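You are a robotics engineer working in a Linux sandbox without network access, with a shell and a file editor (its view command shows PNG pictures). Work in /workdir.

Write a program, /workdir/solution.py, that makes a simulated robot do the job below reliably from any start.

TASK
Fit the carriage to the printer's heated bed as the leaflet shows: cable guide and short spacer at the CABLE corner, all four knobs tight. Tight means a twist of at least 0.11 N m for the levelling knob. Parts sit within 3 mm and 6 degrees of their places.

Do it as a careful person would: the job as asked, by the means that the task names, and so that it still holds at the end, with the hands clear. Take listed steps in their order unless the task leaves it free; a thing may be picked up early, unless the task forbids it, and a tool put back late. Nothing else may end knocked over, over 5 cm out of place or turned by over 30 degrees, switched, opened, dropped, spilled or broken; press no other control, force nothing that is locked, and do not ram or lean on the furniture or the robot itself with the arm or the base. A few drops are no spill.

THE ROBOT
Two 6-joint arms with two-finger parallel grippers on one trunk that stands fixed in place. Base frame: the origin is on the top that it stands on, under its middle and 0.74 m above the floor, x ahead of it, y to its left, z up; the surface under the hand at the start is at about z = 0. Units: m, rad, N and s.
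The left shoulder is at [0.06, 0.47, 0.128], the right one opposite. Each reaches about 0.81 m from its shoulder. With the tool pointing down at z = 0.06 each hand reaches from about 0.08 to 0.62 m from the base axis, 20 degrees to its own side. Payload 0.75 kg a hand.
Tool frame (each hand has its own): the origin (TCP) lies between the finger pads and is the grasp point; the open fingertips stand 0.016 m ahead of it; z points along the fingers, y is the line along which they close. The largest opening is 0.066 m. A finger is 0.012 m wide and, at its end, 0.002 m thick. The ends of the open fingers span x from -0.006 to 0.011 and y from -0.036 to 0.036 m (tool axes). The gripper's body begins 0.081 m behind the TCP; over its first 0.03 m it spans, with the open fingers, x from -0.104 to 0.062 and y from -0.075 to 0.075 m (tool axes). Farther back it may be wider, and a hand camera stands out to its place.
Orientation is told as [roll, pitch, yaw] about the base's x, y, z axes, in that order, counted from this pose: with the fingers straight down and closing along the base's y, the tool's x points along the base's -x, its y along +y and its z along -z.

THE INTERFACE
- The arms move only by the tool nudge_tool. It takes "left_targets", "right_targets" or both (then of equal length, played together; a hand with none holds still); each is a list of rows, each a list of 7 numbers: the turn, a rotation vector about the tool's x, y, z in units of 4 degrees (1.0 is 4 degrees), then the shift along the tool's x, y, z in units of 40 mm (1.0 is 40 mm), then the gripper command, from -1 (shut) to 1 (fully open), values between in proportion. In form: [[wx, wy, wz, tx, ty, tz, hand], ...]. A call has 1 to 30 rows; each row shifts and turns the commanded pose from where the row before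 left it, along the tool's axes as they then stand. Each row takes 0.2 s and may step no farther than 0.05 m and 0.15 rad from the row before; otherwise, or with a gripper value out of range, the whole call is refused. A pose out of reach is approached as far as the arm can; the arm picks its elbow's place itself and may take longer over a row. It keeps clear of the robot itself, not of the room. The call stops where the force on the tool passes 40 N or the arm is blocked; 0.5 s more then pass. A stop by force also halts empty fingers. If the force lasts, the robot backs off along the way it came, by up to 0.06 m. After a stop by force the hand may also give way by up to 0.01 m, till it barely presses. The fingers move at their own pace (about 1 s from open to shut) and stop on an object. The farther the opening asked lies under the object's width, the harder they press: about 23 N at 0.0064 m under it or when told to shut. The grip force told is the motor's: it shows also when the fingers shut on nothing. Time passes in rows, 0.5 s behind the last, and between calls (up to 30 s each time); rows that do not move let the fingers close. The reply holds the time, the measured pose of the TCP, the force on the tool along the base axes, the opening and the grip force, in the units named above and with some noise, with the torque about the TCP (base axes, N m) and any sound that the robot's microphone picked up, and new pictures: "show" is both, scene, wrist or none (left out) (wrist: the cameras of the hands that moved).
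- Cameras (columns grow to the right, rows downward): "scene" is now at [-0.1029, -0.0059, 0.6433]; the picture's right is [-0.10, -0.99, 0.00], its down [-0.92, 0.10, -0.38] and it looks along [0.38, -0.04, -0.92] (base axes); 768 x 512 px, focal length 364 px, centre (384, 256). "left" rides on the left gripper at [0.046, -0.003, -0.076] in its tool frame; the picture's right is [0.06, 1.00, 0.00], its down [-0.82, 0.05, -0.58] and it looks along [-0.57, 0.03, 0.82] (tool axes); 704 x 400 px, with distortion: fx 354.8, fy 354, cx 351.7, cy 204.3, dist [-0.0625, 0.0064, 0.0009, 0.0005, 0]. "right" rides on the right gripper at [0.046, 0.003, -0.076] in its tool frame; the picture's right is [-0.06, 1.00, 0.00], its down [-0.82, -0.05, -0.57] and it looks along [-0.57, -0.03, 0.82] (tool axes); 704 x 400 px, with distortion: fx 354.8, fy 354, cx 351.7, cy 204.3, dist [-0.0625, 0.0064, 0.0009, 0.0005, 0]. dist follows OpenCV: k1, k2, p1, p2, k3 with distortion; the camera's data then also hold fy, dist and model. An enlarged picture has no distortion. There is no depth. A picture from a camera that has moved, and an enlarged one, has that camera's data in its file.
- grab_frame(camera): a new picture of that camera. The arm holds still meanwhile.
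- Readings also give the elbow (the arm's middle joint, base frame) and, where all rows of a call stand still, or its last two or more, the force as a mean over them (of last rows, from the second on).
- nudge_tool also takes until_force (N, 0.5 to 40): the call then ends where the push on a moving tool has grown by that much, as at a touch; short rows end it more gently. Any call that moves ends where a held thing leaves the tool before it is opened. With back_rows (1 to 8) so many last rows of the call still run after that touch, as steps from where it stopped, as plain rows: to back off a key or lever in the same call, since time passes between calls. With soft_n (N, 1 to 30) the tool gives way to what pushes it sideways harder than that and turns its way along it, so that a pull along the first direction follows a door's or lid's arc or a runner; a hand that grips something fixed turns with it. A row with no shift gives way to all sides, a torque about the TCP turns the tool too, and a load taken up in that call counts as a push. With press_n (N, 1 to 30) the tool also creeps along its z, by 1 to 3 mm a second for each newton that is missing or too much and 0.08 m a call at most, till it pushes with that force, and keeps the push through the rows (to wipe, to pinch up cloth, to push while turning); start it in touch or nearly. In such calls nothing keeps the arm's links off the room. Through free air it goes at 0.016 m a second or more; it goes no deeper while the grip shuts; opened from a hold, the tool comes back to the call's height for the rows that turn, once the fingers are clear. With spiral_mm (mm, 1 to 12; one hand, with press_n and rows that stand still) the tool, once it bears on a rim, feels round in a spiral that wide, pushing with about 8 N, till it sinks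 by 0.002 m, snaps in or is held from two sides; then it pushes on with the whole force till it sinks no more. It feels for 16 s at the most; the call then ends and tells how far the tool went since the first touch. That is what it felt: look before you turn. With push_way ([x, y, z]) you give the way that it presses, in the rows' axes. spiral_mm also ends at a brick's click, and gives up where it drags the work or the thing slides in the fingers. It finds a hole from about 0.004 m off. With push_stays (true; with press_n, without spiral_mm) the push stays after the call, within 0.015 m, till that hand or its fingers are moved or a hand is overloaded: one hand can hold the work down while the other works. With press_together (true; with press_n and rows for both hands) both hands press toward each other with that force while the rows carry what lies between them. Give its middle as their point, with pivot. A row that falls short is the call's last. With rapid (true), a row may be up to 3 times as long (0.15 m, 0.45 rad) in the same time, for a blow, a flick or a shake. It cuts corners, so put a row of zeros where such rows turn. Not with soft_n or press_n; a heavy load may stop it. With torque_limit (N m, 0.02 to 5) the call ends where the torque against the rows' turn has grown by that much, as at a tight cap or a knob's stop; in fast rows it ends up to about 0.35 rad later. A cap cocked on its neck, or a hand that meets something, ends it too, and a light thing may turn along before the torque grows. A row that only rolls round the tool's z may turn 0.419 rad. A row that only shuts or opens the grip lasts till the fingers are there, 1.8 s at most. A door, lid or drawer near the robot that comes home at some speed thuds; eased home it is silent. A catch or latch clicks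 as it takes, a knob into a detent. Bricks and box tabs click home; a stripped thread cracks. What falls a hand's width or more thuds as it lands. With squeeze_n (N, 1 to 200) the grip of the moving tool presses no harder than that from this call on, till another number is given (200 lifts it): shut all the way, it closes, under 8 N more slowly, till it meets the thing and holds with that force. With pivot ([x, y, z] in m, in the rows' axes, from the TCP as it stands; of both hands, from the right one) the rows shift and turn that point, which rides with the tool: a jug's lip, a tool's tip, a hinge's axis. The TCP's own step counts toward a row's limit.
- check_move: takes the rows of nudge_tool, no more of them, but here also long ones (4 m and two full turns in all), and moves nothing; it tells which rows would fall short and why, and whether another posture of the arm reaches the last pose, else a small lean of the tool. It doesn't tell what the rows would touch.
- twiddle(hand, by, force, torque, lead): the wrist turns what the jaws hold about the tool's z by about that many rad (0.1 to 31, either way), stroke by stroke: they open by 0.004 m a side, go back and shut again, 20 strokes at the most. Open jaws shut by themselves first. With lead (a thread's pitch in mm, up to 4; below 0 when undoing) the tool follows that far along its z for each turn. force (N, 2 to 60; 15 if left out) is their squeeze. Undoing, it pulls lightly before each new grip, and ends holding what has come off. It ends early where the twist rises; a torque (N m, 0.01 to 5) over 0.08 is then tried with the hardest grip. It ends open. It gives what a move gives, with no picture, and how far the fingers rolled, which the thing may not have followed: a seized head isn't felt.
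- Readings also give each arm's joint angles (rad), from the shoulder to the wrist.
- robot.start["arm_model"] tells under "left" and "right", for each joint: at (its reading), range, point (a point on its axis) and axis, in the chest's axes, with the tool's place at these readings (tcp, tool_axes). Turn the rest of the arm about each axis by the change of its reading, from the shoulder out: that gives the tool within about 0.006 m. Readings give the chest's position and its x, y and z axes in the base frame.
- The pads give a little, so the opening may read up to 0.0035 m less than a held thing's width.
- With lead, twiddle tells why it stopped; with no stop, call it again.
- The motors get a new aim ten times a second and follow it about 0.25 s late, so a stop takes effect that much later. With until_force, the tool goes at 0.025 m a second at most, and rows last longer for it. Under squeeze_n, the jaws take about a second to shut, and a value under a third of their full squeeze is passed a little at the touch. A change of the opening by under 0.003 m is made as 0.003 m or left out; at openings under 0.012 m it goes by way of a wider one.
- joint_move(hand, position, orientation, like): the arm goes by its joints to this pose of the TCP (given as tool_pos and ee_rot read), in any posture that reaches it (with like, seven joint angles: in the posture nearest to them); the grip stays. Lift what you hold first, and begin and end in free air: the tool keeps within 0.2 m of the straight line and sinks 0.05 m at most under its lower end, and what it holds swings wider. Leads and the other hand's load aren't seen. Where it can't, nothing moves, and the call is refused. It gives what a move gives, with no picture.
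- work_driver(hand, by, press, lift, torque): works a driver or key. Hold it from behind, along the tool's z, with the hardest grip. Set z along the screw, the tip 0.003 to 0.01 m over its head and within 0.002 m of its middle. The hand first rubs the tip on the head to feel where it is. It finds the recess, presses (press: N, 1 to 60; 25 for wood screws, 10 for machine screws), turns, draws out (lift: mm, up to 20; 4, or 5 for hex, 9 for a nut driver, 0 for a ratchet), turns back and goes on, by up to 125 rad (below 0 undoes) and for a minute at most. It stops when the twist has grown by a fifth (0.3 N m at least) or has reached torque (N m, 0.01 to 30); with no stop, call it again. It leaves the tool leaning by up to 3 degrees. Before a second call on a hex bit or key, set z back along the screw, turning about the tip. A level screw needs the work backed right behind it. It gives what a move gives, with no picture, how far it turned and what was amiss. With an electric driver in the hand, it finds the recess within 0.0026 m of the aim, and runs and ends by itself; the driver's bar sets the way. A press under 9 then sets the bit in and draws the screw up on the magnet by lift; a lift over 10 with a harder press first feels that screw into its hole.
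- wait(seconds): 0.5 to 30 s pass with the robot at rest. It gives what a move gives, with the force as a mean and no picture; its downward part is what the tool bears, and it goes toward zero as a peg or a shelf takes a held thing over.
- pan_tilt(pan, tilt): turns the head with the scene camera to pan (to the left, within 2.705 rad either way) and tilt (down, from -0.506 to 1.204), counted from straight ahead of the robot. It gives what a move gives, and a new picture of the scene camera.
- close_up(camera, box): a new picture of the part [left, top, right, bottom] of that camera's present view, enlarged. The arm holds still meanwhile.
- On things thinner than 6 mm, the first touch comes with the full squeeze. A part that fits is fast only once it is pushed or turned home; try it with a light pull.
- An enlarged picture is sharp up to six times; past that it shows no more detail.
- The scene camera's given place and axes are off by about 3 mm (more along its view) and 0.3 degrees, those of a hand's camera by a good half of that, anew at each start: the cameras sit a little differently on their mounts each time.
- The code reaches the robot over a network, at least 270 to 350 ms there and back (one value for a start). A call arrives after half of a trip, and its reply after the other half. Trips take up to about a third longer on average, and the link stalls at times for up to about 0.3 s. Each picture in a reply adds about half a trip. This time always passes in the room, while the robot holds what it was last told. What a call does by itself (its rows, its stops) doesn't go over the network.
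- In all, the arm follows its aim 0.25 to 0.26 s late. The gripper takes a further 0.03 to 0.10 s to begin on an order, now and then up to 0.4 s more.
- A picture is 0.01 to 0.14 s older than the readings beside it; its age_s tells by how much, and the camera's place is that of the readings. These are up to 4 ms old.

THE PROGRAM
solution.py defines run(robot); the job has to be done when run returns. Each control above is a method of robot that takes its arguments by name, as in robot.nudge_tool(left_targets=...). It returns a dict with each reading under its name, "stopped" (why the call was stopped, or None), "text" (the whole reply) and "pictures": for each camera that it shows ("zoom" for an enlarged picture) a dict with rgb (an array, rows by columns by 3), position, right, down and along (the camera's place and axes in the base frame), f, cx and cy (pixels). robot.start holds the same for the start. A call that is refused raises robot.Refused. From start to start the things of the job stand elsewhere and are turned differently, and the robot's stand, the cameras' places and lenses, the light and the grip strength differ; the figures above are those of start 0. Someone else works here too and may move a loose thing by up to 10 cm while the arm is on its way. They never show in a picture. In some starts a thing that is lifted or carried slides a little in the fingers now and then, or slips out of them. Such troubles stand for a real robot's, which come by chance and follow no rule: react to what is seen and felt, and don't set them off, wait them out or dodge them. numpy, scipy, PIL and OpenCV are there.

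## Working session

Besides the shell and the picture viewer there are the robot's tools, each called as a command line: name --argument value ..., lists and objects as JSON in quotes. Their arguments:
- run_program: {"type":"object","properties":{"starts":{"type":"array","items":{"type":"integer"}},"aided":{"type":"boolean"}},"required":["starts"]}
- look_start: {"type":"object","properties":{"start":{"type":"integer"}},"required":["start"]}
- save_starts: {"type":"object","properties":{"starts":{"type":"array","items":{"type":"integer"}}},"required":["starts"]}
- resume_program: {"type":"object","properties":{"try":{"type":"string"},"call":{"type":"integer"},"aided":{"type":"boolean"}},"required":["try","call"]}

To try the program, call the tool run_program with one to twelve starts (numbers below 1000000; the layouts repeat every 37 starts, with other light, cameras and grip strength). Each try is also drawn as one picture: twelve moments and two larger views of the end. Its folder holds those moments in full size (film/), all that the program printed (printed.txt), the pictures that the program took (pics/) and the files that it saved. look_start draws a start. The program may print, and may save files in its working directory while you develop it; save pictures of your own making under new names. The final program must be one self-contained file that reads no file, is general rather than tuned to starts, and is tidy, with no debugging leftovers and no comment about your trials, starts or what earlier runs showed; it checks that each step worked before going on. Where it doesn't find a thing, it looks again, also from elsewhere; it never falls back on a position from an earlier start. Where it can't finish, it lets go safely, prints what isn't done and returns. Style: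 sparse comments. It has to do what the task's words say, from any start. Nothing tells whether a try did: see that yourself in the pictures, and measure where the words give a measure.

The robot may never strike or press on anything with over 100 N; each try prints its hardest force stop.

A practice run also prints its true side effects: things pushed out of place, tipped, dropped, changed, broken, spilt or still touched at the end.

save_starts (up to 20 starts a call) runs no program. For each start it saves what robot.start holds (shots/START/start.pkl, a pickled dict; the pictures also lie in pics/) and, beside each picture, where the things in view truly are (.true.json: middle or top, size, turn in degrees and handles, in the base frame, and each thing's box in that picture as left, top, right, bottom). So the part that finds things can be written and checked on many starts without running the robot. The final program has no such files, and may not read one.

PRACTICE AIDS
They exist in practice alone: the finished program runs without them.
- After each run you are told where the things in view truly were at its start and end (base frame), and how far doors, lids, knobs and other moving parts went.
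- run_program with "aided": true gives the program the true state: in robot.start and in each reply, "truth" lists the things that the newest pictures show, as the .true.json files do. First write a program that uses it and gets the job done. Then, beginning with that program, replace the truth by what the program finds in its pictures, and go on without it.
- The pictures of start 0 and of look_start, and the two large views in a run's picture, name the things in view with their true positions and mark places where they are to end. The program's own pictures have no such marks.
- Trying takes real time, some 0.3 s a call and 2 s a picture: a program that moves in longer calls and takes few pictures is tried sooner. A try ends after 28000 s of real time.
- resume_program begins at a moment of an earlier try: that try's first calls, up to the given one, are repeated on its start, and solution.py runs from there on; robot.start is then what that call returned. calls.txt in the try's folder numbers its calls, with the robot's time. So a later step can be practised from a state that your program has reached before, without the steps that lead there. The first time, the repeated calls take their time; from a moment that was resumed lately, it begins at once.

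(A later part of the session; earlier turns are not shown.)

```bash
cd /workdir && ls && ls src dev && wc -l src/*.py dev/trial.py
```

```text
ckpt
dev
pics
runs
shots
solution.py
src
start0
dev:
b1.py
b2.py
b3.py
b4.py
b5.py
b6.py
base.py
bedfit0.py
bedset.py
build.py
c1.py
d2.py
d3.py
d4.py
dims.py
e1.py
e2.py
e3.py
e4.py
ed.py
g1.py
g2.py
g3.py
g4.py
k1.py
kin0.py
lg.sh
lib.py
m1.py
m2.py
mont.py
r1.py
s1.py
slips.py
t1.py
t2.py
t3.py
tg.py
trial.py
trial_knob.py
trial_tight.py
vis0.py

src:
a_geom.py
b_shapes.py
c_view.py
d_models.py
e_arm.py
f_find.py
g_job.py
z_dev.py
   89 src/a_geom.py
   69 src/b_shapes.py
  183 src/c_view.py
  162 src/d_models.py
  268 src/e_arm.py
  119 src/f_find.py
  465 src/g_job.py
   93 src/z_dev.py
  106 dev/trial.py
 1554 total
```

```bash
cd /workdir && cat src/a_geom.py src/b_shapes.py src/c_view.py
```

```text
"""Fits the cable guide, the spacers, the carriage and the levelling knobs to a printer's heated bed."""
from itertools import groupby

import cv2
import numpy as np
from scipy.optimize import least_squares
from scipy.spatial.transform import Rotation

cv2.setNumThreads(1)
MM = 0.001
EX, EY, EZ = np.eye(3)
DOWN = np.diag([-1.0, 1.0, -1.0])


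class Trouble(Exception):
    """A step could not be done."""


# ---------------------------------------------------------------- poses

def turn(vector):
    return Rotation.from_rotvec(vector).as_matrix()


def turn_of(matrix):
    return Rotation.from_matrix(matrix).as_rotvec()


def pose(place=(0, 0, 0), axes=None):
    T = np.eye(4)
    T[:3, 3] = place
    if axes is not None:
        T[:3, :3] = axes
    return T


def inv(T):
    return pose(-T[:3, 3] @ T[:3, :3], T[:3, :3].T)


def at(T, points):
    return np.asarray(points, float) @ T[:3, :3].T + T[:3, 3]


def nudged(T, twist):
    return T @ pose(twist[:3], turn(twist[3:]))


def twist_of(T):
    return np.r_[T[:3, 3], turn_of(T[:3, :3])]


def norm(v):
    return np.linalg.norm(v, axis=-1)


def unit(v):
    return v / (norm(v)[..., None] + 1e-12)


def angle(a, b):
    return np.arctan2(norm(np.cross(a, b)), np.dot(a, b))


def swing(a, b):
    """The smallest turn that takes direction a to direction b."""
    return turn(unit(np.cross(a, b)) * angle(a, b))


def heading(T):
    return np.arctan2(T[1, 0], T[0, 0])


def tilt(T):
    return angle(T[:3, 2], EZ)


def levelled(T, about=(0, 0, 0)):
    R = swing(T[:3, 2], EZ) @ T[:3, :3]
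    return pose(at(T, about) - R @ about, R)


def above(T, height):
    return pose(EZ * height) @ T


def wrap(a, period=2 * np.pi):
    return (a + period / 2) % period - period / 2


# ---------------------------------------------------------------- shapes (given in mm, origin under the bore)

def slab(outline, z0, z1):
    return [np.c_[outline, np.full(len(outline), z)] for z in (z0, z1)]


def box(x0, x1, y0, y1, z0, z1):
    return slab([[x0, y0], [x1, y0], [x1, y1], [x0, y1]], z0, z1)


def disc(radius, z0, z1, x=0, y=0, top=None, sides=36):
    a = np.linspace(0, 2 * np.pi, sides, endpoint=False)
    ring = np.c_[np.cos(a), np.sin(a), 0 * a]
    return [ring * radius + [x, y, z0], ring * (top or radius) + [x, y, z1]]


def circle(radius, z, x=0, y=0):
    return disc(radius, z, z, x, y, sides=20)[0]


class Shape:
    """A union of convex solids, each between a low and a high outline, with points along its edges and further rims."""

    def __init__(self, solids, rims=(), step=1.5):
        edges, planes, self.first, self.corners = [], [], [], []

        def edge(a, b, n1, n2, smooth=False):
            count = max(1, round(norm(b - a) / MM / step))
            edges.extend(np.r_[a + (b - a) * (k + 0.5) / count, unit(b - a), n1, n2, smooth] for k in range(count))

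        for low, high in solids:
            low, high = low * MM, high * MM
            normals = unit(np.cross(np.roll(low, -1, 0) - low, high - low) / MM ** 2)
            self.first.append(len(planes))
            self.corners.append(np.vstack([low, high]))
            planes += [np.r_[n, n @ p] for n, p in zip([*normals, EZ, -EZ], [*low, high[0], low[0]])]
            for i, n in enumerate(normals):
                j = (i + 1) % len(low)
                edge(high[i], high[j], n, EZ)
                edge(low[i], low[j], n, -EZ)
                edge(low[i], high[i], n, normals[i - 1], len(low) > 8)
        self.planes, edges = np.array(planes), np.array(edges)
        p, n1, n2 = edges[:, :3], edges[:, 6:9], edges[:, 9:12]
        edges = list(edges[np.minimum(self.distance(p + (0.5 * n1 - 0.15 * n2) * MM), self.distance(p + (0.5 * n2 - 0.15 * n1) * MM)) > 0])
        for rim in rims:
            for a, b in zip(rim * MM, np.roll(rim, -1, 0) * MM):
                edge(a, b, 2 * EZ, 2 * EZ)
        self.edges = np.array(edges)
        self.hull = np.vstack(self.corners)
        self.middle = (self.hull.min(0) + self.hull.max(0)) / 2
        self.radius = norm(self.hull - self.middle).max()

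    def distance(self, points):
        return np.maximum.reduceat(points @ self.planes[:, :3].T - self.planes[:, 3], self.first, 1).min(1)

    def seen_from(self, eye):
        """Visible edge points, their tangents and outward directions, and whether they lie on the outline."""
        p, t, n1, n2, smooth = np.split(self.edges, [3, 6, 9, 12], 1)
        f1, f2 = ((eye - p) * n1).sum(1) > 0, ((eye - p) * n2).sum(1) > 0
        keep = (f1 != f2) | (f1 & f2 & (smooth[:, 0] == 0))
        p, t, out = p[keep], t[keep], (n1 + n2)[keep]
        slope = (p + 0.28 * MM * out - eye) @ self.planes[:, :3].T + 1e-12
        reach = (self.planes[:, 3] - self.planes[:, :3] @ eye) / slope
        enter = np.maximum.reduceat(np.where(slope < 0, reach, -np.inf), self.first, 1)
        hit = enter < np.minimum.reduceat(np.where(slope > 0, reach, np.inf), self.first, 1)
        shown = ~(hit & (enter < 1)).any(1)
        return p[shown], t[shown], unit(out[shown]), ~hit.any(1)[shown]


# ---------------------------------------------------------------- pictures

class View:
    """A picture with its camera; points are given in the camera's axes."""

    def __init__(self, picture):
        self.rgb = cv2.GaussianBlur(np.asarray(picture["rgb"], np.float32), (0, 0), 0.7)
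        axes = np.array([picture["right"], picture["down"], picture["along"]]).T
        self.pose = pose(picture["position"], turn(turn_of(axes)))
        self.f = np.array([picture["f"], picture.get("fy", picture["f"])])
        self.c = np.array([picture["cx"], picture["cy"]]) - 0.5
        self.k = np.array(picture.get("dist", np.zeros(5)), float)
        self.size = np.array(self.rgb.shape[1::-1])
        self.free = np.zeros(self.rgb.shape[:2], np.uint8)
        self.free[2:-2, 2:-2] = 1
        self.layers = {}

    def layer(self, measure):
        if measure not in self.layers:
            self.layers[measure] = np.asarray(measure(*cv2.split(self.rgb)), np.float32)
        return self.layers[measure]

    def pixel(self, X):
        x = X[..., :2] / np.maximum(X[..., 2:], 0.005)
        r2 = np.minimum((x ** 2).sum(-1, keepdims=True), 2.5)
        a, b, k = x[..., :1], x[..., 1:], self.k
        skew = np.concatenate([2 * k[2] * a * b + k[3] * (r2 + 2 * a * a), k[2] * (r2 + 2 * b * b) + 2 * k[3] * a * b], -1)
        return (x * (1 + k[0] * r2 + k[1] * r2 * r2) + skew) * self.f + self.c

    def ground(self, uv, z):
        """Where the rays through these pixels meet the level z, in the base frame."""
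        uv = np.asarray(uv, float)
        X = np.concatenate([(uv - self.c) / self.f, np.ones_like(uv[..., :1])], -1)
        for _ in range(6):
            X[..., :2] += (uv - self.pixel(X)) / self.f
        ray = X @ self.pose[:3, :3].T
        return self.pose[:3, 3] + ray * (z - self.pose[2, 3]) / np.minimum(ray[..., 2:], -0.05)

    def cover(self, T, shape, margin=0):
        """The pixels that a shape at T takes up."""
        mask = np.zeros_like(self.free)
        for corners in shape.corners:
            uv = np.clip(self.pixel(at(T, corners)), -2e4, 2e4)
            cv2.fillConvexPoly(mask, cv2.convexHull(np.round(uv).astype(np.int32)), 1)
        return cv2.dilate(mask, np.ones((2 * margin + 1,) * 2, np.uint8)) > 0

    def hide(self, T, shape, margin=7):
        self.free = self.free & ~self.cover(T, shape, margin)


def sample(image, uv):
    flat = uv.reshape(len(uv), -1, 2).astype(np.float32)
    found = cv2.remap(image, flat[..., 0], flat[..., 1], cv2.INTER_LINEAR, borderMode=cv2.BORDER_REPLICATE)
    return found.reshape(uv.shape[:-1] + image.shape[2:])


def ramp(value, low, high):
    return np.clip((value - low) / (high - low), 0, 1)


def light(r, g, b):
    return np.log((r + g + b) / 3 + 15)


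def colour(r, g, b):
    return np.dstack([r, g, b]) / 100


def cool(r, g, b):
    """1 on grey, blue or black things, 0 on wood."""
    return ramp((r - b) / (r + g + b + 60), 0.10, -0.015)


def teal(r, g, b):
    return ramp(((g + b) / 2 - r) / (r + g + b + 40), -0.04, 0.12)


def reddish(r, g, b):
    return ramp((r - g) / (r + g + 25), 0.12, 0.30)


# ---------------------------------------------------------------- fitting shapes to pictures

def across(view, T, points, tangents, outward):
    """Edge points that lie in the picture, with their pixels, outward normals and pixels per metre."""
    X = at(T, points)
    uv = view.pixel(X)
    along = unit(view.pixel(at(T, points + tangents * 1e-4)) - uv)
    normal = np.c_[along[:, 1], -along[:, 0]]
    scale = ((view.pixel(at(T, points + outward * 1e-4)) - uv) * normal).sum(1) * 1e4
    keep = (X[:, 2] > 0.03) & (norm(X[:, :2]) < 1.45 * X[:, 2]) & ((uv > 0) & (uv < view.size - 1)).all(1)
    keep[keep] = view.free[uv[keep, 1].astype(int), uv[keep, 0].astype(int)] > 0
    return points[keep], uv[keep], (normal * np.where(scale < 0, -1, 1)[:, None])[keep], abs(scale[keep])


def profiles(view, image, uv, normal, offsets, spread):
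    line = uv[:, None] + normal[:, None] * offsets[..., None]
    side = np.c_[-normal[:, 1], normal[:, 0]][:, None] * spread
    return sum(sample(image, line + k * side) for k in (-1, 0, 1)) / 3, sample(view.free, line)


def find_edges(view, T, edges, measure, reach, width, least, ridge=False, innermost=False):
    """Rows of (point, normal, pixel found, weight) for steps down, ridges or, in colour, any steps."""
    points, uv, normal, _ = across(view, T, *edges)
    if not len(points):
        return np.zeros((0, 8))
    step = max(0.5, width / 4)
    half, span = round(width / step), int(reach / step) + 1
    values, free = profiles(view, view.layer(measure), uv, normal, np.arange(-span - half, span + half + 1) * step, 1.5)
    x = np.linspace(-2.2, 2.2, 2 * half + 1)
    kernel = (1 - 2 * x * x) * np.exp(-x * x) if ridge else -x * np.exp(-x * x / 2)
    kernel -= kernel.mean()
    windows = np.lib.stride_tricks.sliding_window_view
    answer = windows(values, len(x), axis=1) @ (kernel / kernel[kernel > 0].sum())
    answer = (norm(answer) if answer.ndim == 3 else answer) * windows(free, len(x), axis=1).min(2)
    peaks = answer[:, 1:-1] * (answer[:, 1:-1] >= answer[:, :-2]) * (answer[:, 1:-1] > answer[:, 2:])
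    if innermost:
        i = (peaks > np.maximum(least, 0.3 * peaks.max(1, keepdims=True))).argmax(1)
    else:
        i = (peaks / (1 + (np.arange(1 - span, span) / span) ** 2)).argmax(1)
    left, top, right = (answer[np.arange(len(i)), i + k] for k in range(3))
    shift = (i + 1 - span + 0.5 * (left - right) / np.minimum(left - 2 * top + right, -1e-9)) * step
    good = (top >= np.maximum(left, right)) & (np.minimum(left, right) > 0) & (top > least)
    return np.c_[points, normal, uv + normal * np.where(good, shift, 0)[:, None], good * np.minimum(top / least / 2, 1)]


def misses(view, T, rows):
    return ((rows[:, 5:7] - view.pixel(at(T, rows[:, :3]))) * rows[:, 3:5]).sum(1)


def agreement(view, T, rows, pixels):
    """The share of the edge points that were found where the pose puts them."""
    return ((abs(misses(view, T, rows)) < pixels) & (rows[:, 7] > 0)).sum() / (len(rows) + 5)


def adjust(view, T, rows, noise, guess, doubt, pivot):
    """Robust pose from edge rows, held toward a guess that may be off by doubt (m, rad) about the pivot."""
    stiff = np.diag(1 / np.repeat(doubt, 3) ** 2)
    about = pose(pivot)
    for _ in range(3):
        X = at(T, rows[:, :3])
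        uv = view.pixel(X)
        slope = np.stack([((view.pixel(X + e * 1e-5) - uv) * rows[:, 3:5]).sum(1) * 1e5 for e in np.eye(3)], 1)
        J = np.c_[slope, np.cross(X - pivot, slope)]
        miss = ((rows[:, 5:7] - uv) * rows[:, 3:5]).sum(1)
        weight = rows[:, 7] / (noise * (1 + (miss / noise) ** 2)) ** 2
        off = twist_of(inv(about) @ T @ inv(guess) @ about)
        change = np.linalg.solve(J.T @ (J * weight[:, None]) + stiff, J.T @ (weight * miss) - stiff @ off)
        T = nudged(about, change) @ inv(about) @ T
    return T


def fit_part(view, kind, guess, reach, doubt, tinted=True):
    """Pose of a part in the camera's axes, sought within reach (m) of the guess, and how well it agrees."""
    T, pivot = guess, at(guess, kind.face.middle)
    scale = view.f[0] / pivot[2]
    finest = max(3, 0.5 * MM * scale)
    for span in [s for s in reach * scale * 0.62 ** np.arange(8) if s > finest] + [finest, finest]:
        *edges, outline = kind.face.seen_from(inv(T)[:3, 3])
        rim = [e[outline] for e in edges]
        coarse = span > 1.7 * finest
        if kind.face is not kind.shape:
            rows = find_edges(view, T, rim, colour, span, 2.5, 0.07, innermost=True)
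        elif tinted:
            rows = find_edges(view, T, rim, kind.tint, span, max(3, span / 3), 0.2)
        else:
            rows = find_edges(view, T, edges, colour, span, max(3, span / 4), 0.07)
        if not coarse:
            rows[:, 7] *= 0.15 if kind.face is kind.shape else 1
            fine = find_edges(view, T, edges, colour, span, 2.5, 0.05)
            rows = np.vstack([rows, fine])
        T = adjust(view, T, rows, span / 3, guess, doubt, pivot)
    return T, agreement(view, T, fine, finest * 0.5)


def overlap(view, kind, T):
    """How well the part's colour fills its outline, and only that."""
    inside = view.cover(T, kind.shape)
    near = view.cover(T, kind.shape, round(4 * MM * view.f[0] / T[2, 3])) & (view.free > 0)
    tint = view.layer(kind.tint)[near]
    return tint[inside[near]].sum() / (np.maximum(tint, inside[near]).sum() + 1)
```

```bash
cd /workdir && cat src/d_models.py
```

```text
# ---------------------------------------------------------------- the things of the job

class Kind:
    """A kind of part: its shape, its colour, the face whose edges are fitted, and how it is gripped."""

    def __init__(self, name, shape, tint, width, grip, face=None, period=0):
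        self.name, self.shape, self.tint, self.face = name, shape, tint, face or shape
        self.width, self.grip, self.period = width * MM, np.array(grip) * MM, period

    def middle(self, T):
        return at(T, self.shape.middle)


def spacer_shape(height):
    solids = [disc(7.3, 0, 0.6, top=8), disc(8, 0.6, height - 0.9), disc(8, height - 0.9, height, top=7.3)]
    return Shape(solids, [circle(3.2, height), circle(2.4, height - 1.1)])


def carriage_solids():
    solids, rims = [box(-36, 36, -52, 52, 0, 3), box(-9, 9, -22, 22, 2, 17.9)], [box(-9.3, 9.3, -22.4, 22.4, 3, 3)[0]]
    for i, j in CORNERS:
        arm = np.array([[22, 52], [36, 35], [79.5, 69.3], [70.5, 80.7]]) * [i, j]
        wheel = dict(x=23 * i, y=40 * j, sides=24)
        solids += [slab(arm[::i * j], 0, 3), disc(8.9, 0, 3, 75 * i, 75 * j, sides=24),
                   disc(12.3, 6.4, 12, **wheel), disc(12.3, 12, 15.1, top=9.2, **wheel)]
        rims += [circle(2.5, 2.2, 75 * i, 75 * j), circle(3.5, 17, 23 * i, 40 * j)]
    return solids, rims


def mounted_shape():
    """The carriage on its spacers with the screws standing through it, in the bed's axes."""
    solids, rims = carriage_solids()
    screws = [disc(2, 24, 37.3, 75 * i, 75 * j, sides=12) for i, j in CORNERS]
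    return Shape([[outline + 22 * EZ for outline in solid] for solid in solids] + screws, [rim + 22 * EZ for rim in rims], 2)


CORNERS = [(-1, 1), (1, 1), (1, -1), (-1, -1)]  # in the bed's axes, the CABLE corner first
SCREWS = [np.array([i, j, 0]) * 0.075 for i, j in CORNERS]
BED_TOP, SCREW_TIP = 0.004, 0.038
STRIPE = 0.005335
BED = Shape([box(-100, 100, -100, 100, 0, 4)], step=50)
FITTINGS = Shape([box(-56, -30, 83, 102, 0, 14)] + [disc(3, 4, 39, 75 * i, 75 * j, sides=6) for i, j in CORNERS], step=50)
GUIDE = Kind("cable guide", Shape([disc(9, 0.1, 3.7), box(-8.9, 8.9, 5.1, 27, 0.1, 3.7), box(-8.9, 8.9, 25.7, 39.9, -3.9, 3.7),
                                   box(-8.9, -6.2, 14.2, 39.9, 3, 14.8), box(6.2, 8.9, 14.2, 39.9, 3, 14.8)], [circle(2.3, 3.6)]),
             teal, 18, (0, 21, 3), period=2 * np.pi)
SHORT = Kind("short spacer", spacer_shape(14), cool, 16, (0, 0, 3.5))
LONG = Kind("long spacer", spacer_shape(18), reddish, 16, (0, 0, 4.5))
MOUNTED = mounted_shape()
CARRIAGE = Kind("carriage", Shape(*carriage_solids(), 3), cool, 18, (0, 0, 6.5), period=np.pi)
KNOB = Kind("knob", Shape([disc(19.6, 5.5, 14, top=19), disc(8, 0, 6)]), reddish, 40, (0, 0, 4),
            Shape([disc(18.8, 13.9, 14, sides=48)], [circle(2.05, 13.3), circle(2.8, 14)], 2.5))


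def on_bed(x, y, outward):
    outward = np.broadcast_to(outward, (len(x), 3))
    return np.c_[x, y, np.full(len(x), BED_TOP)], np.cross(EZ, outward), outward


def bed_rim():
    along = np.linspace(-0.098, 0.098, 80)
    sides = [[e @ turn(EZ * k * np.pi / 2) for e in on_bed(along, 0 * along + 0.1, EY)] for k in range(4)]
    return [np.vstack(e) for e in zip(*sides)]


def bed_stripes():
    x, y = (g.ravel() for g in np.meshgrid(-0.08765 + STRIPE * np.arange(34), np.linspace(-0.082, 0.082, 25)))
    plain = ~((abs(x) < 0.05) & (y < -0.052)) & ~((x < -0.045) & (y > 0.04))
    return on_bed(x[plain], y[plain], EX)


def bed_ring():
    out = disc(1, 0, 0, sides=40)[0]
    return on_bed(-0.0752 + 0.01545 * out[:, 0], 0.0752 + 0.01545 * out[:, 1], out)


RIM, STRIPES, RING = bed_rim(), bed_stripes(), bed_ring()
RIMS = [[e[abs(RIM[2][:, k]) > 0.5] for e in RIM] for k in (0, 1)]


def blue(r, g, b):
    return (b - r) / (np.median(r + g + b) / 3 + 20)


def find_stripes(view, T):
    points, uv, normal, scale = across(view, T, *STRIPES)
    period = scale * STRIPE
    if not len(points):
        return np.zeros((0, 8))
    s = np.linspace(-1, 1, 24, endpoint=False) + 1 / 24
    window = np.cos(s * np.pi / 2) ** 2 / 12
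    values, free = profiles(view, view.layer(light), uv, normal, s * period[:, None], 3)
    values = values - (values @ window)[:, None] - np.outer(values @ (window * s), s) / (window @ s ** 2)
    wave = values @ (window * np.exp(2j * np.pi * s))
    purity = 2 * abs(wave) ** 2 / (values ** 2 @ window + 1e-9)
    found = uv + normal * (np.angle(wave) / (2 * np.pi) * period)[:, None]
    return np.c_[points, normal, found, purity * (purity > 0.5)][(free.min(1) > 0) & (period > 6)]


def rim_contrast(view, T):
    inner, outer = (view.pixel(at(T, RIM[0] + side * RIM[2])) for side in (-0.007, 0.007))
    seen = sample(view.free, inner) & sample(view.free, outer)
    return (sample(view.layer(cool), inner) - sample(view.layer(cool), outer)) @ seen / (seen.sum() + 30)


def fit_bed(view, guess, reach, doubt, pivot, load=()):
    """Pose of the loaded bed in the camera's axes, and how well its rim in x and y, stripes, ring and carriage agree."""
    T, free = guess, view.free
    scale = view.f[0] / abs(inv(T)[2, 3])
    finest = max(2.5, 0.7 * MM * scale)
    for span in [s for s in reach * scale * 0.6 ** np.arange(9) if s > 1.3 * finest] + [1.3 * finest, finest, finest]:
        coarse, width = span > 1.3 * finest, max(3, span / 4)
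        stripes = ring = carriage = np.zeros((0, 8))
        for kind, seat in load[::-1]:
            if kind is CARRIAGE:
                carriage = find_edges(view, T, MOUNTED.seen_from(inv(T)[:3, 3])[:3], colour, span, width, 0.05)
            view.hide(T @ seat, kind.shape, 6)
        if span < 3 * finest:
            view.hide(T, FITTINGS, 2)
        rims = [find_edges(view, T, rim, cool if coarse else blue, span, width, 0.2 if coarse else 0.08) for rim in RIMS]
        if not coarse:
            stripes, ring = find_stripes(view, T), find_edges(view, T, RING, light, span, max(3, 2.2 * MM * scale), 0.15, ridge=True)
        sets = rims + [stripes, ring, carriage]
        rows = np.vstack([rows * ([1] * 7 + [trust]) for rows, trust in zip(sets, (1, 1, 0.5, 1, 0.5))])
        rows[:, 7] /= 0.2 + (norm(at(T, rows[:, :3]) - pivot) / 0.1) ** 2
        T, view.free = adjust(view, T, rows, span / (2.5 if coarse else 4), guess, doubt, pivot), free
    return T, np.array([agreement(view, T, rows, finest * 0.5) for rows in sets])


# ---------------------------------------------------------------- the fingers in a hand's camera

TIP = 0.016  # how far the fingertips stand ahead of the TCP


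def finger_outline():
    corners = np.array([[12.7, 46.3, -9.3], [8, 33.6, 16], [8, 33, 16], [-1.8, 33, 16], [-8.4, 33, -20.3]]) * MM
    runs = [(np.linspace(a, b, 12)[1:-1], unit(b - a), out)
            for a, b, out in zip(corners[[0, 2, 3]], corners[[1, 3, 4]], [EX, EZ, -EX])]
    half = [np.vstack([np.broadcast_to(run[k], (10, 3)) for run in runs]) for k in range(3)]
    return [np.vstack([e, e * [1, -1, 1]]) for e in half]


def dark(r, g, b):
    return -np.sqrt(r + g + b) / 10


def fit_mount(view, mount):
    """Where the camera sits on the open hand, from the outline of the fingertips."""
    T = guess = inv(mount)
    for span in (18, 12, 7, 4, 3, 3):
        rows = find_edges(view, T, finger_outline(), dark, span, 3, 0.1)
        T = adjust(view, T, rows, span / 3, guess, (0.003, 0.002), np.zeros(3))
    return inv(T), agreement(view, T, rows, 1)


def hide_fingers(view, mount, width):
    outline = np.array([[10, -0.5, 17.5], [-4, -0.5, 17.5], [-20, -0.5, -55], [-20, 90, -55], [23, 90, -40],
                        [21.5, 24, -40], [10, 2, 17.5]]) * MM + EY * width / 2
    for side in (1, -1):
        dense = np.vstack([np.linspace(a, b, 8) for a, b in zip(outline, np.roll(outline, -1, 0))]) * [1, side, 1]
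        cv2.fillPoly(view.free, [np.round(view.pixel(at(inv(mount), dense))).astype(np.int32)], 0)
```

```bash
cd /workdir && cat src/e_arm.py src/f_find.py
```

```text
# ---------------------------------------------------------------- the arms

JOINTS = [0, 1, 3, 4, 5, 6]
FULL_OPENING = 0.066
CARRY = 0.09  # height of the TCP on the way
ROLL_LIMIT = 2.9
SLACK = np.radians([1.5, 1, 1.2, 4, 2.5, 4])  # how far the joints' readings may be off
SAG = np.array([0, -18, -12, 0, 8, 0]) * MM  # how far the aim must lead each joint against the arm's weight
DRAG = np.array([2, 20, 8, 4, 6, 3]) * MM  # and against its friction
HAND = np.array([[x, y, z] for z in (-70, -115) for x, y in [(-35, -75), (0, -76), (35, -75), (38, -38), (62, -12), (62, 12),
                 (38, 38), (35, 75), (0, 76), (-35, 75), (-38, 38), (-38, -38)]]
                + [[x, y, -85] for x in (-70, -104) for y in (-30, 0, 30)]) * MM


def fingers(opening):
    """Points on the last part of the fingers, in the tool's axes."""
    return np.array([[x, side * (opening / 2 / MM + y), z] for side in (1, -1) for x in (-3, 3, 9)
                     for y, z in [(0, 16), (2, 16), (4.5, 11), (7, 6), (10, -1), (13, -9), (22, -25)]]) * MM


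class Room:
    """What the hands must keep off: the head's leaning pole, the arms' feet and the leaflet's stand."""

    def __init__(self):
        self.posts = [(np.array([0.025, 0.0]), np.array([-0.25, 0.0]), 0.04)]
        self.leaflet = None

    def post_gap(self, points):
        return min(norm(points[:, :2] - foot - lean * points[:, 2:]).min() - radius for foot, lean, radius in self.posts)

    def leaflet_gap(self, points):
        if self.leaflet is None:
            return np.inf
        x, y, z = at(inv(self.leaflet), points).T
        return np.maximum(0.34 * z - 0.94 * x, abs(y) - 0.23).min()


class Arm:
    """One arm. Joint readings plus a bias give the true pose; the aim is what the motors were last told."""

    def __init__(self, robot, side, room):
        self.robot, self.side, self.room = robot, side, room
        model, chest = robot.start["arm_model"][side], np.array(robot.start["chest position"])
        self.home, self.limits = np.array(model["at"])[JOINTS], np.array(model["range"])[JOINTS]
        self.points, self.axes = np.array(model["point"])[JOINTS] + chest, unit(np.array(model["axis"])[JOINTS])
        self.rest = pose(model["tcp"] + chest, turn(turn_of(np.transpose(model["tool_axes"]))))
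        self.limits[2, 0] = 0.35
        self.limits[5] = -ROLL_LIMIT, ROLL_LIMIT
        self.shoulder = self.points[1]
        self.outward = np.sign(self.shoulder[1])
        room.posts.append((self.shoulder[:2], np.zeros(2), 0.095))
        self.bias, self.trim = np.zeros(6), np.zeros(6)
        self.read(robot.start)
        self.aim, self.opening, self.parked = self.q, FULL_OPENING, False
        self.lens = View(robot.start["pictures"][side])
        self.mount = inv(self.tool()) @ self.lens.pose
        self.calibrated, self.kind, self.held, self.source = False, None, None, None

    def chain(self, q):
        T, axes, points = np.eye(4), [], []
        for axis, point, change in zip(self.axes, self.points, q - self.home):
            axes.append(T[:3, :3] @ axis)
            points.append(at(T, point))
            R = cv2.Rodrigues(axis * change)[0]
            T = T @ pose(point - R @ point, R)
        T = T @ self.rest
        return T, np.c_[np.cross(axes, T[:3, 3] - points), axes].T

    def tool(self, q=None):
        return self.chain((self.q if q is None else q) + self.bias)[0]

    def distance(self, T):
        return norm(T[:2, 3] - self.shoulder[:2])

    def solve(self, T, q=None):
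        """The joint readings at which the tool truly stands at T, or None."""
        if q is None:
            swivel = np.arctan2(*(T[:3, 3] - self.shoulder)[1::-1])
            roll = wrap(heading(T @ pose(axes=DOWN)) - swivel)
            q = np.array([swivel * np.sign(self.axes[0, 2]), 0.3, 1.6, 0, 1.25, roll * np.sign(self.axes[5, 2])])
        for _ in range(15):
            now, J = self.chain(q + self.bias)
            error = np.r_[T[:3, 3] - now[:3, 3], cv2.Rodrigues(T[:3, :3] @ now[:3, :3].T)[0][:, 0]]
            if abs(error).max() < 2e-5:
                return q
            step = np.linalg.solve(J.T @ J + 1e-7 * np.eye(6), J.T @ error)
            q = np.clip(q + step / max(1, abs(step).max() / 0.5), *self.limits.T)
        return None

    def gap(self, q):
        """How near the hand comes to anything, truly or as the robot believes."""
        points = np.vstack([HAND, fingers(self.opening)[::7]])
        if self.held is not None:
            points = np.vstack([points, at(self.held, self.kind.shape.hull[::5])])
        true, believed = at(self.tool(q), points), at(self.chain(q)[0], HAND)
        return min(self.room.leaflet_gap(true), self.room.post_gap(np.vstack([true[:len(HAND)], believed])))

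    def read(self, reply):
        self.reply, self.width = reply, reply[self.side + "_width"]
        self.q = np.array(reply[self.side + "_joint angles"])[JOINTS]
        self.refine(pose(reply[self.side + "_tool_pos"], Rotation.from_euler("xyz", reply[self.side + "_ee_rot"]).as_matrix() @ DOWN))
        self.force = np.array(reply[self.side + "_contact_force"])  #D
        note_reply(self)  #D

    def refine(self, told):
        T, J = self.chain(self.q)
        finer = np.r_[told[:3, 3] - T[:3, 3], turn_of(told[:3, :3] @ T[:3, :3].T)]
        self.q = self.q + np.linalg.solve(J.T @ J + 1e-4 * np.eye(6), J.T @ finer)

    def sync(self):
        """Makes the aim known again, after a call that the robot ended or steered by itself."""
        self.aim = self.q + SAG
        T = self.chain(self.aim)[0]
        self.read(self.robot.joint_move(hand=self.side, position=T[:3, 3].tolist(), like=np.insert(self.aim, 2, 0).tolist(),
                                        orientation=Rotation.from_matrix(T[:3, :3] @ DOWN).as_euler("xyz").tolist()))

    def play(self, path, **options):
        """Moves the aim through these joint angles; False if the robot stopped on the way."""
        rows, before = [], self.chain(self.aim)[0]
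        grip = min(2 * self.opening / FULL_OPENING - 1, 1)
        for goal in path:
            whole = twist_of(inv(before) @ self.chain(goal)[0])
            rolls = np.allclose(goal[:5], self.aim[:5], atol=1e-9, rtol=0)
            count = int(max(norm(whole[:3]) / 0.04, abs(goal - self.aim)[5] / 0.4 if rolls else norm(whole[3:]) / 0.135)) + 1
            for q in np.linspace(self.aim, goal, count + 1)[1:]:
                after = self.chain(q)[0]
                step = twist_of(inv(before) @ after) * [not rolls, not rolls, not rolls, not rolls, not rolls, 1]
                rows.append([*(step[3:] / np.radians(4)).tolist(), *(step[:3] / 0.04).tolist(), float(grip)])
                before = after
            self.aim = goal
        self.parked = False
        for first in range(0, len(rows), 30):
            self.read(self.robot.nudge_tool(**{self.side + "_targets": rows[first:first + 30]}, **options))
            if self.reply["stopped"] or first + 30 >= len(rows) and abs(self.aim - self.q)[:5].max() > 0.09:
                note(f"   STOPPED {self.reply['stopped']} :: lead {(self.aim - self.q) * 1e3}")  #D
                self.sync()
                return False
        return True

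    def follow(self, path):
        return self.play([b + SAG + DRAG * np.clip((b - a) / 0.002, -1, 1) for a, b in zip(path, path[1:])])

    def grip(self, opening, **options):
        if opening != self.opening:
            self.opening = opening
            self.play([self.aim], **options)

    def line(self, T, start=None, step=0.015):
        """Joint angles along a straight way to T, as far as the arm reaches."""
        q = self.q if start is None else start
        origin = self.tool(q)
        way = twist_of(inv(origin) @ T)
        path = [q]
        for share in np.linspace(0, 1, int(np.ceil(max(norm(way[:3]) / step, norm(way[3:]) / 0.1) - 0.01)) + 1)[1:]:
            q = self.solve(nudged(origin, way * share), q)
            if q is None:
                break
            path.append(q)
        return path

    def raised(self, q, height):
        T = self.tool(q)
        return self.line(above(T, max(height - T[2, 3], 0)), q, 0.015)

    def sweep(self, stops):
        """An eased way through these joint angles, and how near it comes to anything."""
        path = []
        for a, b in zip(stops, stops[1:]):
            length = max(norm(self.tool(a)[:3, 3] - self.tool(b)[:3, 3]) / 0.03, abs(b - a).max() / 0.11)
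            s = np.linspace(0, 1, int(length) + 2)[1:]
            path += [a + (b - a) * share for share in s - 0.4 * np.sin(2 * np.pi * s) / (2 * np.pi)]
        path = [self.raised(q, min(self.tool(stops[0])[2, 3], self.tool(stops[-1])[2, 3]))[-1] for q in path]
        return path, min(self.gap(q) for q in path)

    def travel(self, T, height=CARRY):
        """Goes up, across and down to this pose."""
        goal = self.solve(T)
        if goal is None:
            raise Trouble(f"the {self.side} arm does not reach there")
        for _ in range(3):
            up, down = self.raised(self.q, height), self.raised(goal, height)[::-1]
            wanted = min(0.025, self.gap(up[-1]), self.gap(down[0])) - 0.003
            path, gap = self.sweep([up[-1], down[0]])
            if gap < wanted:
                hub = self.solve(pose((0.22, 0.2 * self.outward, max(height, 0.11)), DOWN))
                detour = self.sweep([up[-1], np.r_[hub[:5], up[-1][5]], np.r_[hub[:5], down[0][5]], down[0]])
                note(f"   detour {gap:.3f} -> {detour[1]:.3f}", 1)  #D
                path = detour[0] if detour[1] > gap else path
            if self.follow(up + path + down[1:]):
                return
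            self.check_load()
            self.shift(EZ * 0.04)
        raise Trouble(f"the {self.side} arm is blocked on its way")

    def shift(self, way, step=0.005):
        return self.follow(self.line(pose(way) @ self.tool(), step=step))

    def park(self):
        if not self.parked:
            self.travel(pose((0.27, 0.48 * self.outward, 0.2), DOWN), 0.12)
            self.parked = True

    def check_load(self):
        if self.kind and self.width < self.kind.width - 0.007:
            name, self.kind, self.held = self.kind.name, None, None
            raise Trouble(f"the {name} is not in the fingers")

    def settle(self, T, point, tolerance, twist=0.03, tries=6):
        """Brings a point of the tool to its place over the table, always easing in from one side against the friction."""
        goal = self.solve(T, self.q)
        if goal is None:
            raise Trouble(f"the {self.side} arm does not reach there")
        sinking = np.linalg.solve(self.chain(goal + self.bias)[1], np.r_[-EZ, 0, 0, 0])
        away = np.array([0.02, 0.07, 0.03, 0.04, 0.03, 0.03])
        away[[2, 4]] *= np.where(sinking[[2, 4]] < 0, -1, 1)
        for attempt in range(tries):
            aim = goal + SAG + DRAG * np.sign(away) + self.trim
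            self.play([aim - away * share for share in (0.6, 1, 1, 0.6, 0.35, 0.2, 0.1, 0.03, 0, 0)])
            self.check_load()
            miss = at(self.tool(), point) - at(T, point)
            spin = turn_of(self.tool()[:3, :3] @ T[:3, :3].T)
            note(f"   settle {attempt} miss {miss * 1e3} spin {np.degrees(spin)} dq {(goal - self.q) * 1e3} trim {self.trim * 1e3} sg {np.sign(away)}", 2)  #D
            self.trim = np.clip(self.trim + (goal - self.q) * (0.8 if attempt == 0 and norm(miss) > 0.003 else 0.45), -0.03, 0.03)
            if norm(miss[:2]) < tolerance and abs(miss[2]) < 0.002 and abs(spin[2]) < twist:
                break

    def slide(self, way, push=0.006):
        """Shifts the settled tool step by step until it trails by push; returns by how much it fell short."""
        origin, lead, length = self.tool(), self.aim - self.q, norm(way)
        path, told, went = [self.q], 0, 0
        while length - went > 0.001 and told - went < push:
            told += min(length - went, 0.009, push + 0.004 - (told - went))
            path = self.line(pose(unit(way) * told) @ origin, path[-1], 0.003)
            moved = self.play([q + lead for q in path[1:] + path[-1:]])
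            went = (self.tool()[:3, 3] - origin[:3, 3]) @ unit(way)
            note(f"   slide {length * 1e3:.1f} told {told * 1e3:.1f} went {(self.tool()[:3, 3] - origin[:3, 3]) * 1e3} F {self.force}", 2)  #D
            if not moved:
                break
        return length - went

    def reaches(self, T):
        q = self.solve(T)
        return q is not None and self.gap(q) > 0.008

    def stroke(self, q):
        """The widest clockwise roll of the wrist that keeps clear of things, as its first and last angle."""
        rolls = np.linspace(2.8, -2.8, 57) * np.sign(self.axes[5, 2])
        runs = [list(run) for free, run in groupby(rolls, lambda roll: self.gap(np.r_[q[:5], roll]) > 0.008) if free]
        widest = max(runs, key=len, default=[0])
        return widest[0], widest[-1]

    def look(self, point=None, span=400):
        """A picture from the hand: whole, or so many pixels wide about a point in the tool's axes."""
        if point is None:
            reply = self.robot.grab_frame(camera=self.side)
        else:
            reply = close_up(self.robot, self.side, self.lens, at(inv(self.mount), point), span)
        view = View(next(iter(reply["pictures"].values())))
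        view.pose = self.tool() @ self.mount
        hide_fingers(view, self.mount, self.width)
        return view


def close_up(robot, camera, whole, point, span):
    size = np.minimum(whole.size * span / whole.size[0], whole.size)
    corner = np.clip(whole.pixel(point) - size / 2, 0, whole.size - size)
    return robot.close_up(camera=camera, box=[int(v) for v in (*corner, *(corner + size))])

# ---------------------------------------------------------------- finding things

CELL = 0.0025
MAP_CORNER, MAP_CELLS = np.array([-0.15, -0.65]), (360, 520)


def table_map(view, measure, z):
    """A layer of the picture as seen from straight above."""
    x, y = np.meshgrid(*[MAP_CORNER[k] + CELL * np.arange(MAP_CELLS[k]) for k in (0, 1)], indexing="ij")
    uv = view.pixel(at(inv(view.pose), np.dstack([x, y, 0 * x + z])))
    return sample(view.layer(measure), uv) * sample(view.free, uv)


def footprint(outlines, yaw, half):
    mask = np.zeros((2 * half + 1,) * 2, np.uint8)
    for corners in outlines:
        cells = (corners @ turn(EZ * yaw).T)[:, 1::-1] / CELL + half
        cv2.fillConvexPoly(mask, cv2.convexHull(np.round(cells * 8).astype(np.int32)), 1, shift=3)
    return mask


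def seek(image, inner, outer, yaws, half):
    """The pose on the table at which the map is highest in the inner outlines and lowest in the outer ones."""
    best = -1, None
    for yaw in yaws:
        inside = footprint(inner, yaw, half)
        around = footprint(outer, yaw, half) if outer else cv2.dilate(inside, np.ones((9, 9), np.uint8))
        around = around > inside
        kernel = (inside / inside.sum() - around / around.sum()).astype(np.float32)
        _, score, _, cell = cv2.minMaxLoc(cv2.filter2D(image, -1, kernel, borderType=cv2.BORDER_REPLICATE))
        if score > best[0]:
            best = score, pose([*(MAP_CORNER + CELL * np.array(cell[::-1])), 0], turn(EZ * yaw))
    return best


def paper(r, g, b):
    return ramp(b / np.median(b), 1.0, 1.35) * ramp((r - b) / (r + g + b + 60), 0.09, 0.04)


def seek_leaflet(view):
    """The middle of the foot of the leaflet's stand, x pointing into it."""
    face, table = ([np.vstack(box(x0, x1, -215, 215, 0, 0)) * MM] for x0, x1 in ((0, 20), (-20, 0)))
    wide = [np.vstack(box(0, 20, -240, 240, 0, 0)) * MM]
    score, T = seek(table_map(view, paper, 0), face, table + wide, np.radians(np.arange(-40, 41, 2)), 100)
    return T if score > 0.3 else None


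def seek_carriage(view):
    _, T = seek(table_map(view, cool, 0.012), CARRIAGE.shape.corners, None, np.radians(np.arange(0, 180, 4)), 60)
    return above(T, 0.008)


def blobs(view, kind):
    """Places in the base frame where a spot has this part's colour and size."""
    r, g, b = cv2.split(view.rgb)
    mask = (view.layer(kind.tint) > 0.45) & (view.free > 0)
    if kind is SHORT:
        patch = np.ones((int(0.022 * view.f[0] / view.pose[2, 3]),) * 2, np.uint8)
        on_grey = cv2.morphologyEx(mask.astype(np.uint8), cv2.MORPH_OPEN, patch) > 0
        brighter = cv2.morphologyEx(view.layer(light), cv2.MORPH_TOPHAT, patch) > 0.3
        mask &= (view.layer(teal) < 0.6) & (b > 0.45 * np.median(b)) & (brighter | ~on_grey)
    mask = mask.astype(np.uint8)
    cv2.drawContours(mask, cv2.findContours(mask, cv2.RETR_EXTERNAL, cv2.CHAIN_APPROX_SIMPLE)[0], -1, 1, -1)
    _, labels, stats, middles = cv2.connectedComponentsWithStats(mask)
    depth = cv2.distanceTransform(np.pad(mask, 1), cv2.DIST_L2, 5)[1:-1, 1:-1].copy()
    places = []
    for _ in range(60):
        _, radius, _, (u, v) = cv2.minMaxLoc(depth)
        place = view.ground([u, v], 0.016)
        per_metre = view.f[0] / at(inv(view.pose), place)[2]
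        if radius < 3:
            break
        spot = cv2.circle(np.zeros_like(mask), (u, v), int(radius), 1, -1) > 0
        cv2.circle(depth, (u, v), int(radius * 1.6), 0, -1)
        size, area = radius / per_metre / MM, stats[labels[v, u], 4] / (per_metre * MM) ** 2
        yellowish = (g - b)[spot].mean() > 0.16 * (r - b)[spot].mean()
        if kind is GUIDE and 5 < size < 20 and 300 < area < 1600:
            places.append(view.ground(middles[labels[v, u]], 0.014))
            depth[labels == labels[v, u]] = 0
        elif (kind is KNOB and 6 < size < 25 and 350 < area < 6500 and not yellowish
              or kind is LONG and 5.5 < size < 12 and yellowish or kind is SHORT and 5.5 < size < 12 and area < 520):
            if kind is not KNOB or all(norm(place - other) > 0.028 for other in places):
                places.append(place)
    return places


def attitudes(kind):
    """Ways in which a part may lie the right way up."""
    if kind is GUIDE:
        return [turn(EZ * yaw) @ turn(EX * 0.15) for yaw in np.arange(12) * np.pi / 6]
    return [np.eye(3)] + [turn(0.4 * way) for way in (EX, -EX, EY, -EY)] * (kind is KNOB)


def identify(view, kind, guesses, reach=0.006):
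    """The best fit from these guesses in the base frame, and its merit (about 1 for a sure one)."""
    best = None, 0
    for guess in inv(view.pose) @ np.reshape(guesses, (-1, 4, 4)):
        around = view.cover(guess, kind.shape, round(10 * MM * view.f[0] / max(guess[2, 3], 0.05))) & (view.free > 0)
        if not around.any():
            continue
        tinted = kind is not SHORT or view.layer(cool)[around].mean() < 0.6
        T, agreed = fit_part(view, kind, guess, reach, (0.015, 0.35), tinted)
        merit = (agreed + 2 * overlap(view, kind, T)) / 2.7 if tinted else agreed
        if merit > best[1] and T[2, 3] > 0.04:
            best = view.pose @ T, merit
    return best


def lying_at(kind, place, ways):
    return [pose(place - R @ kind.shape.middle, R) for R in ways]


def sightings(view, kind):
    """Guesses at the pose of each thing in the picture that may be such a part."""
    if kind is CARRIAGE:
        rough = seek_carriage(view)
        return [[rough, rough @ pose(axes=turn(EZ * np.pi / 2))]]
    return [lying_at(kind, place, attitudes(kind)) for place in blobs(view, kind)]
```

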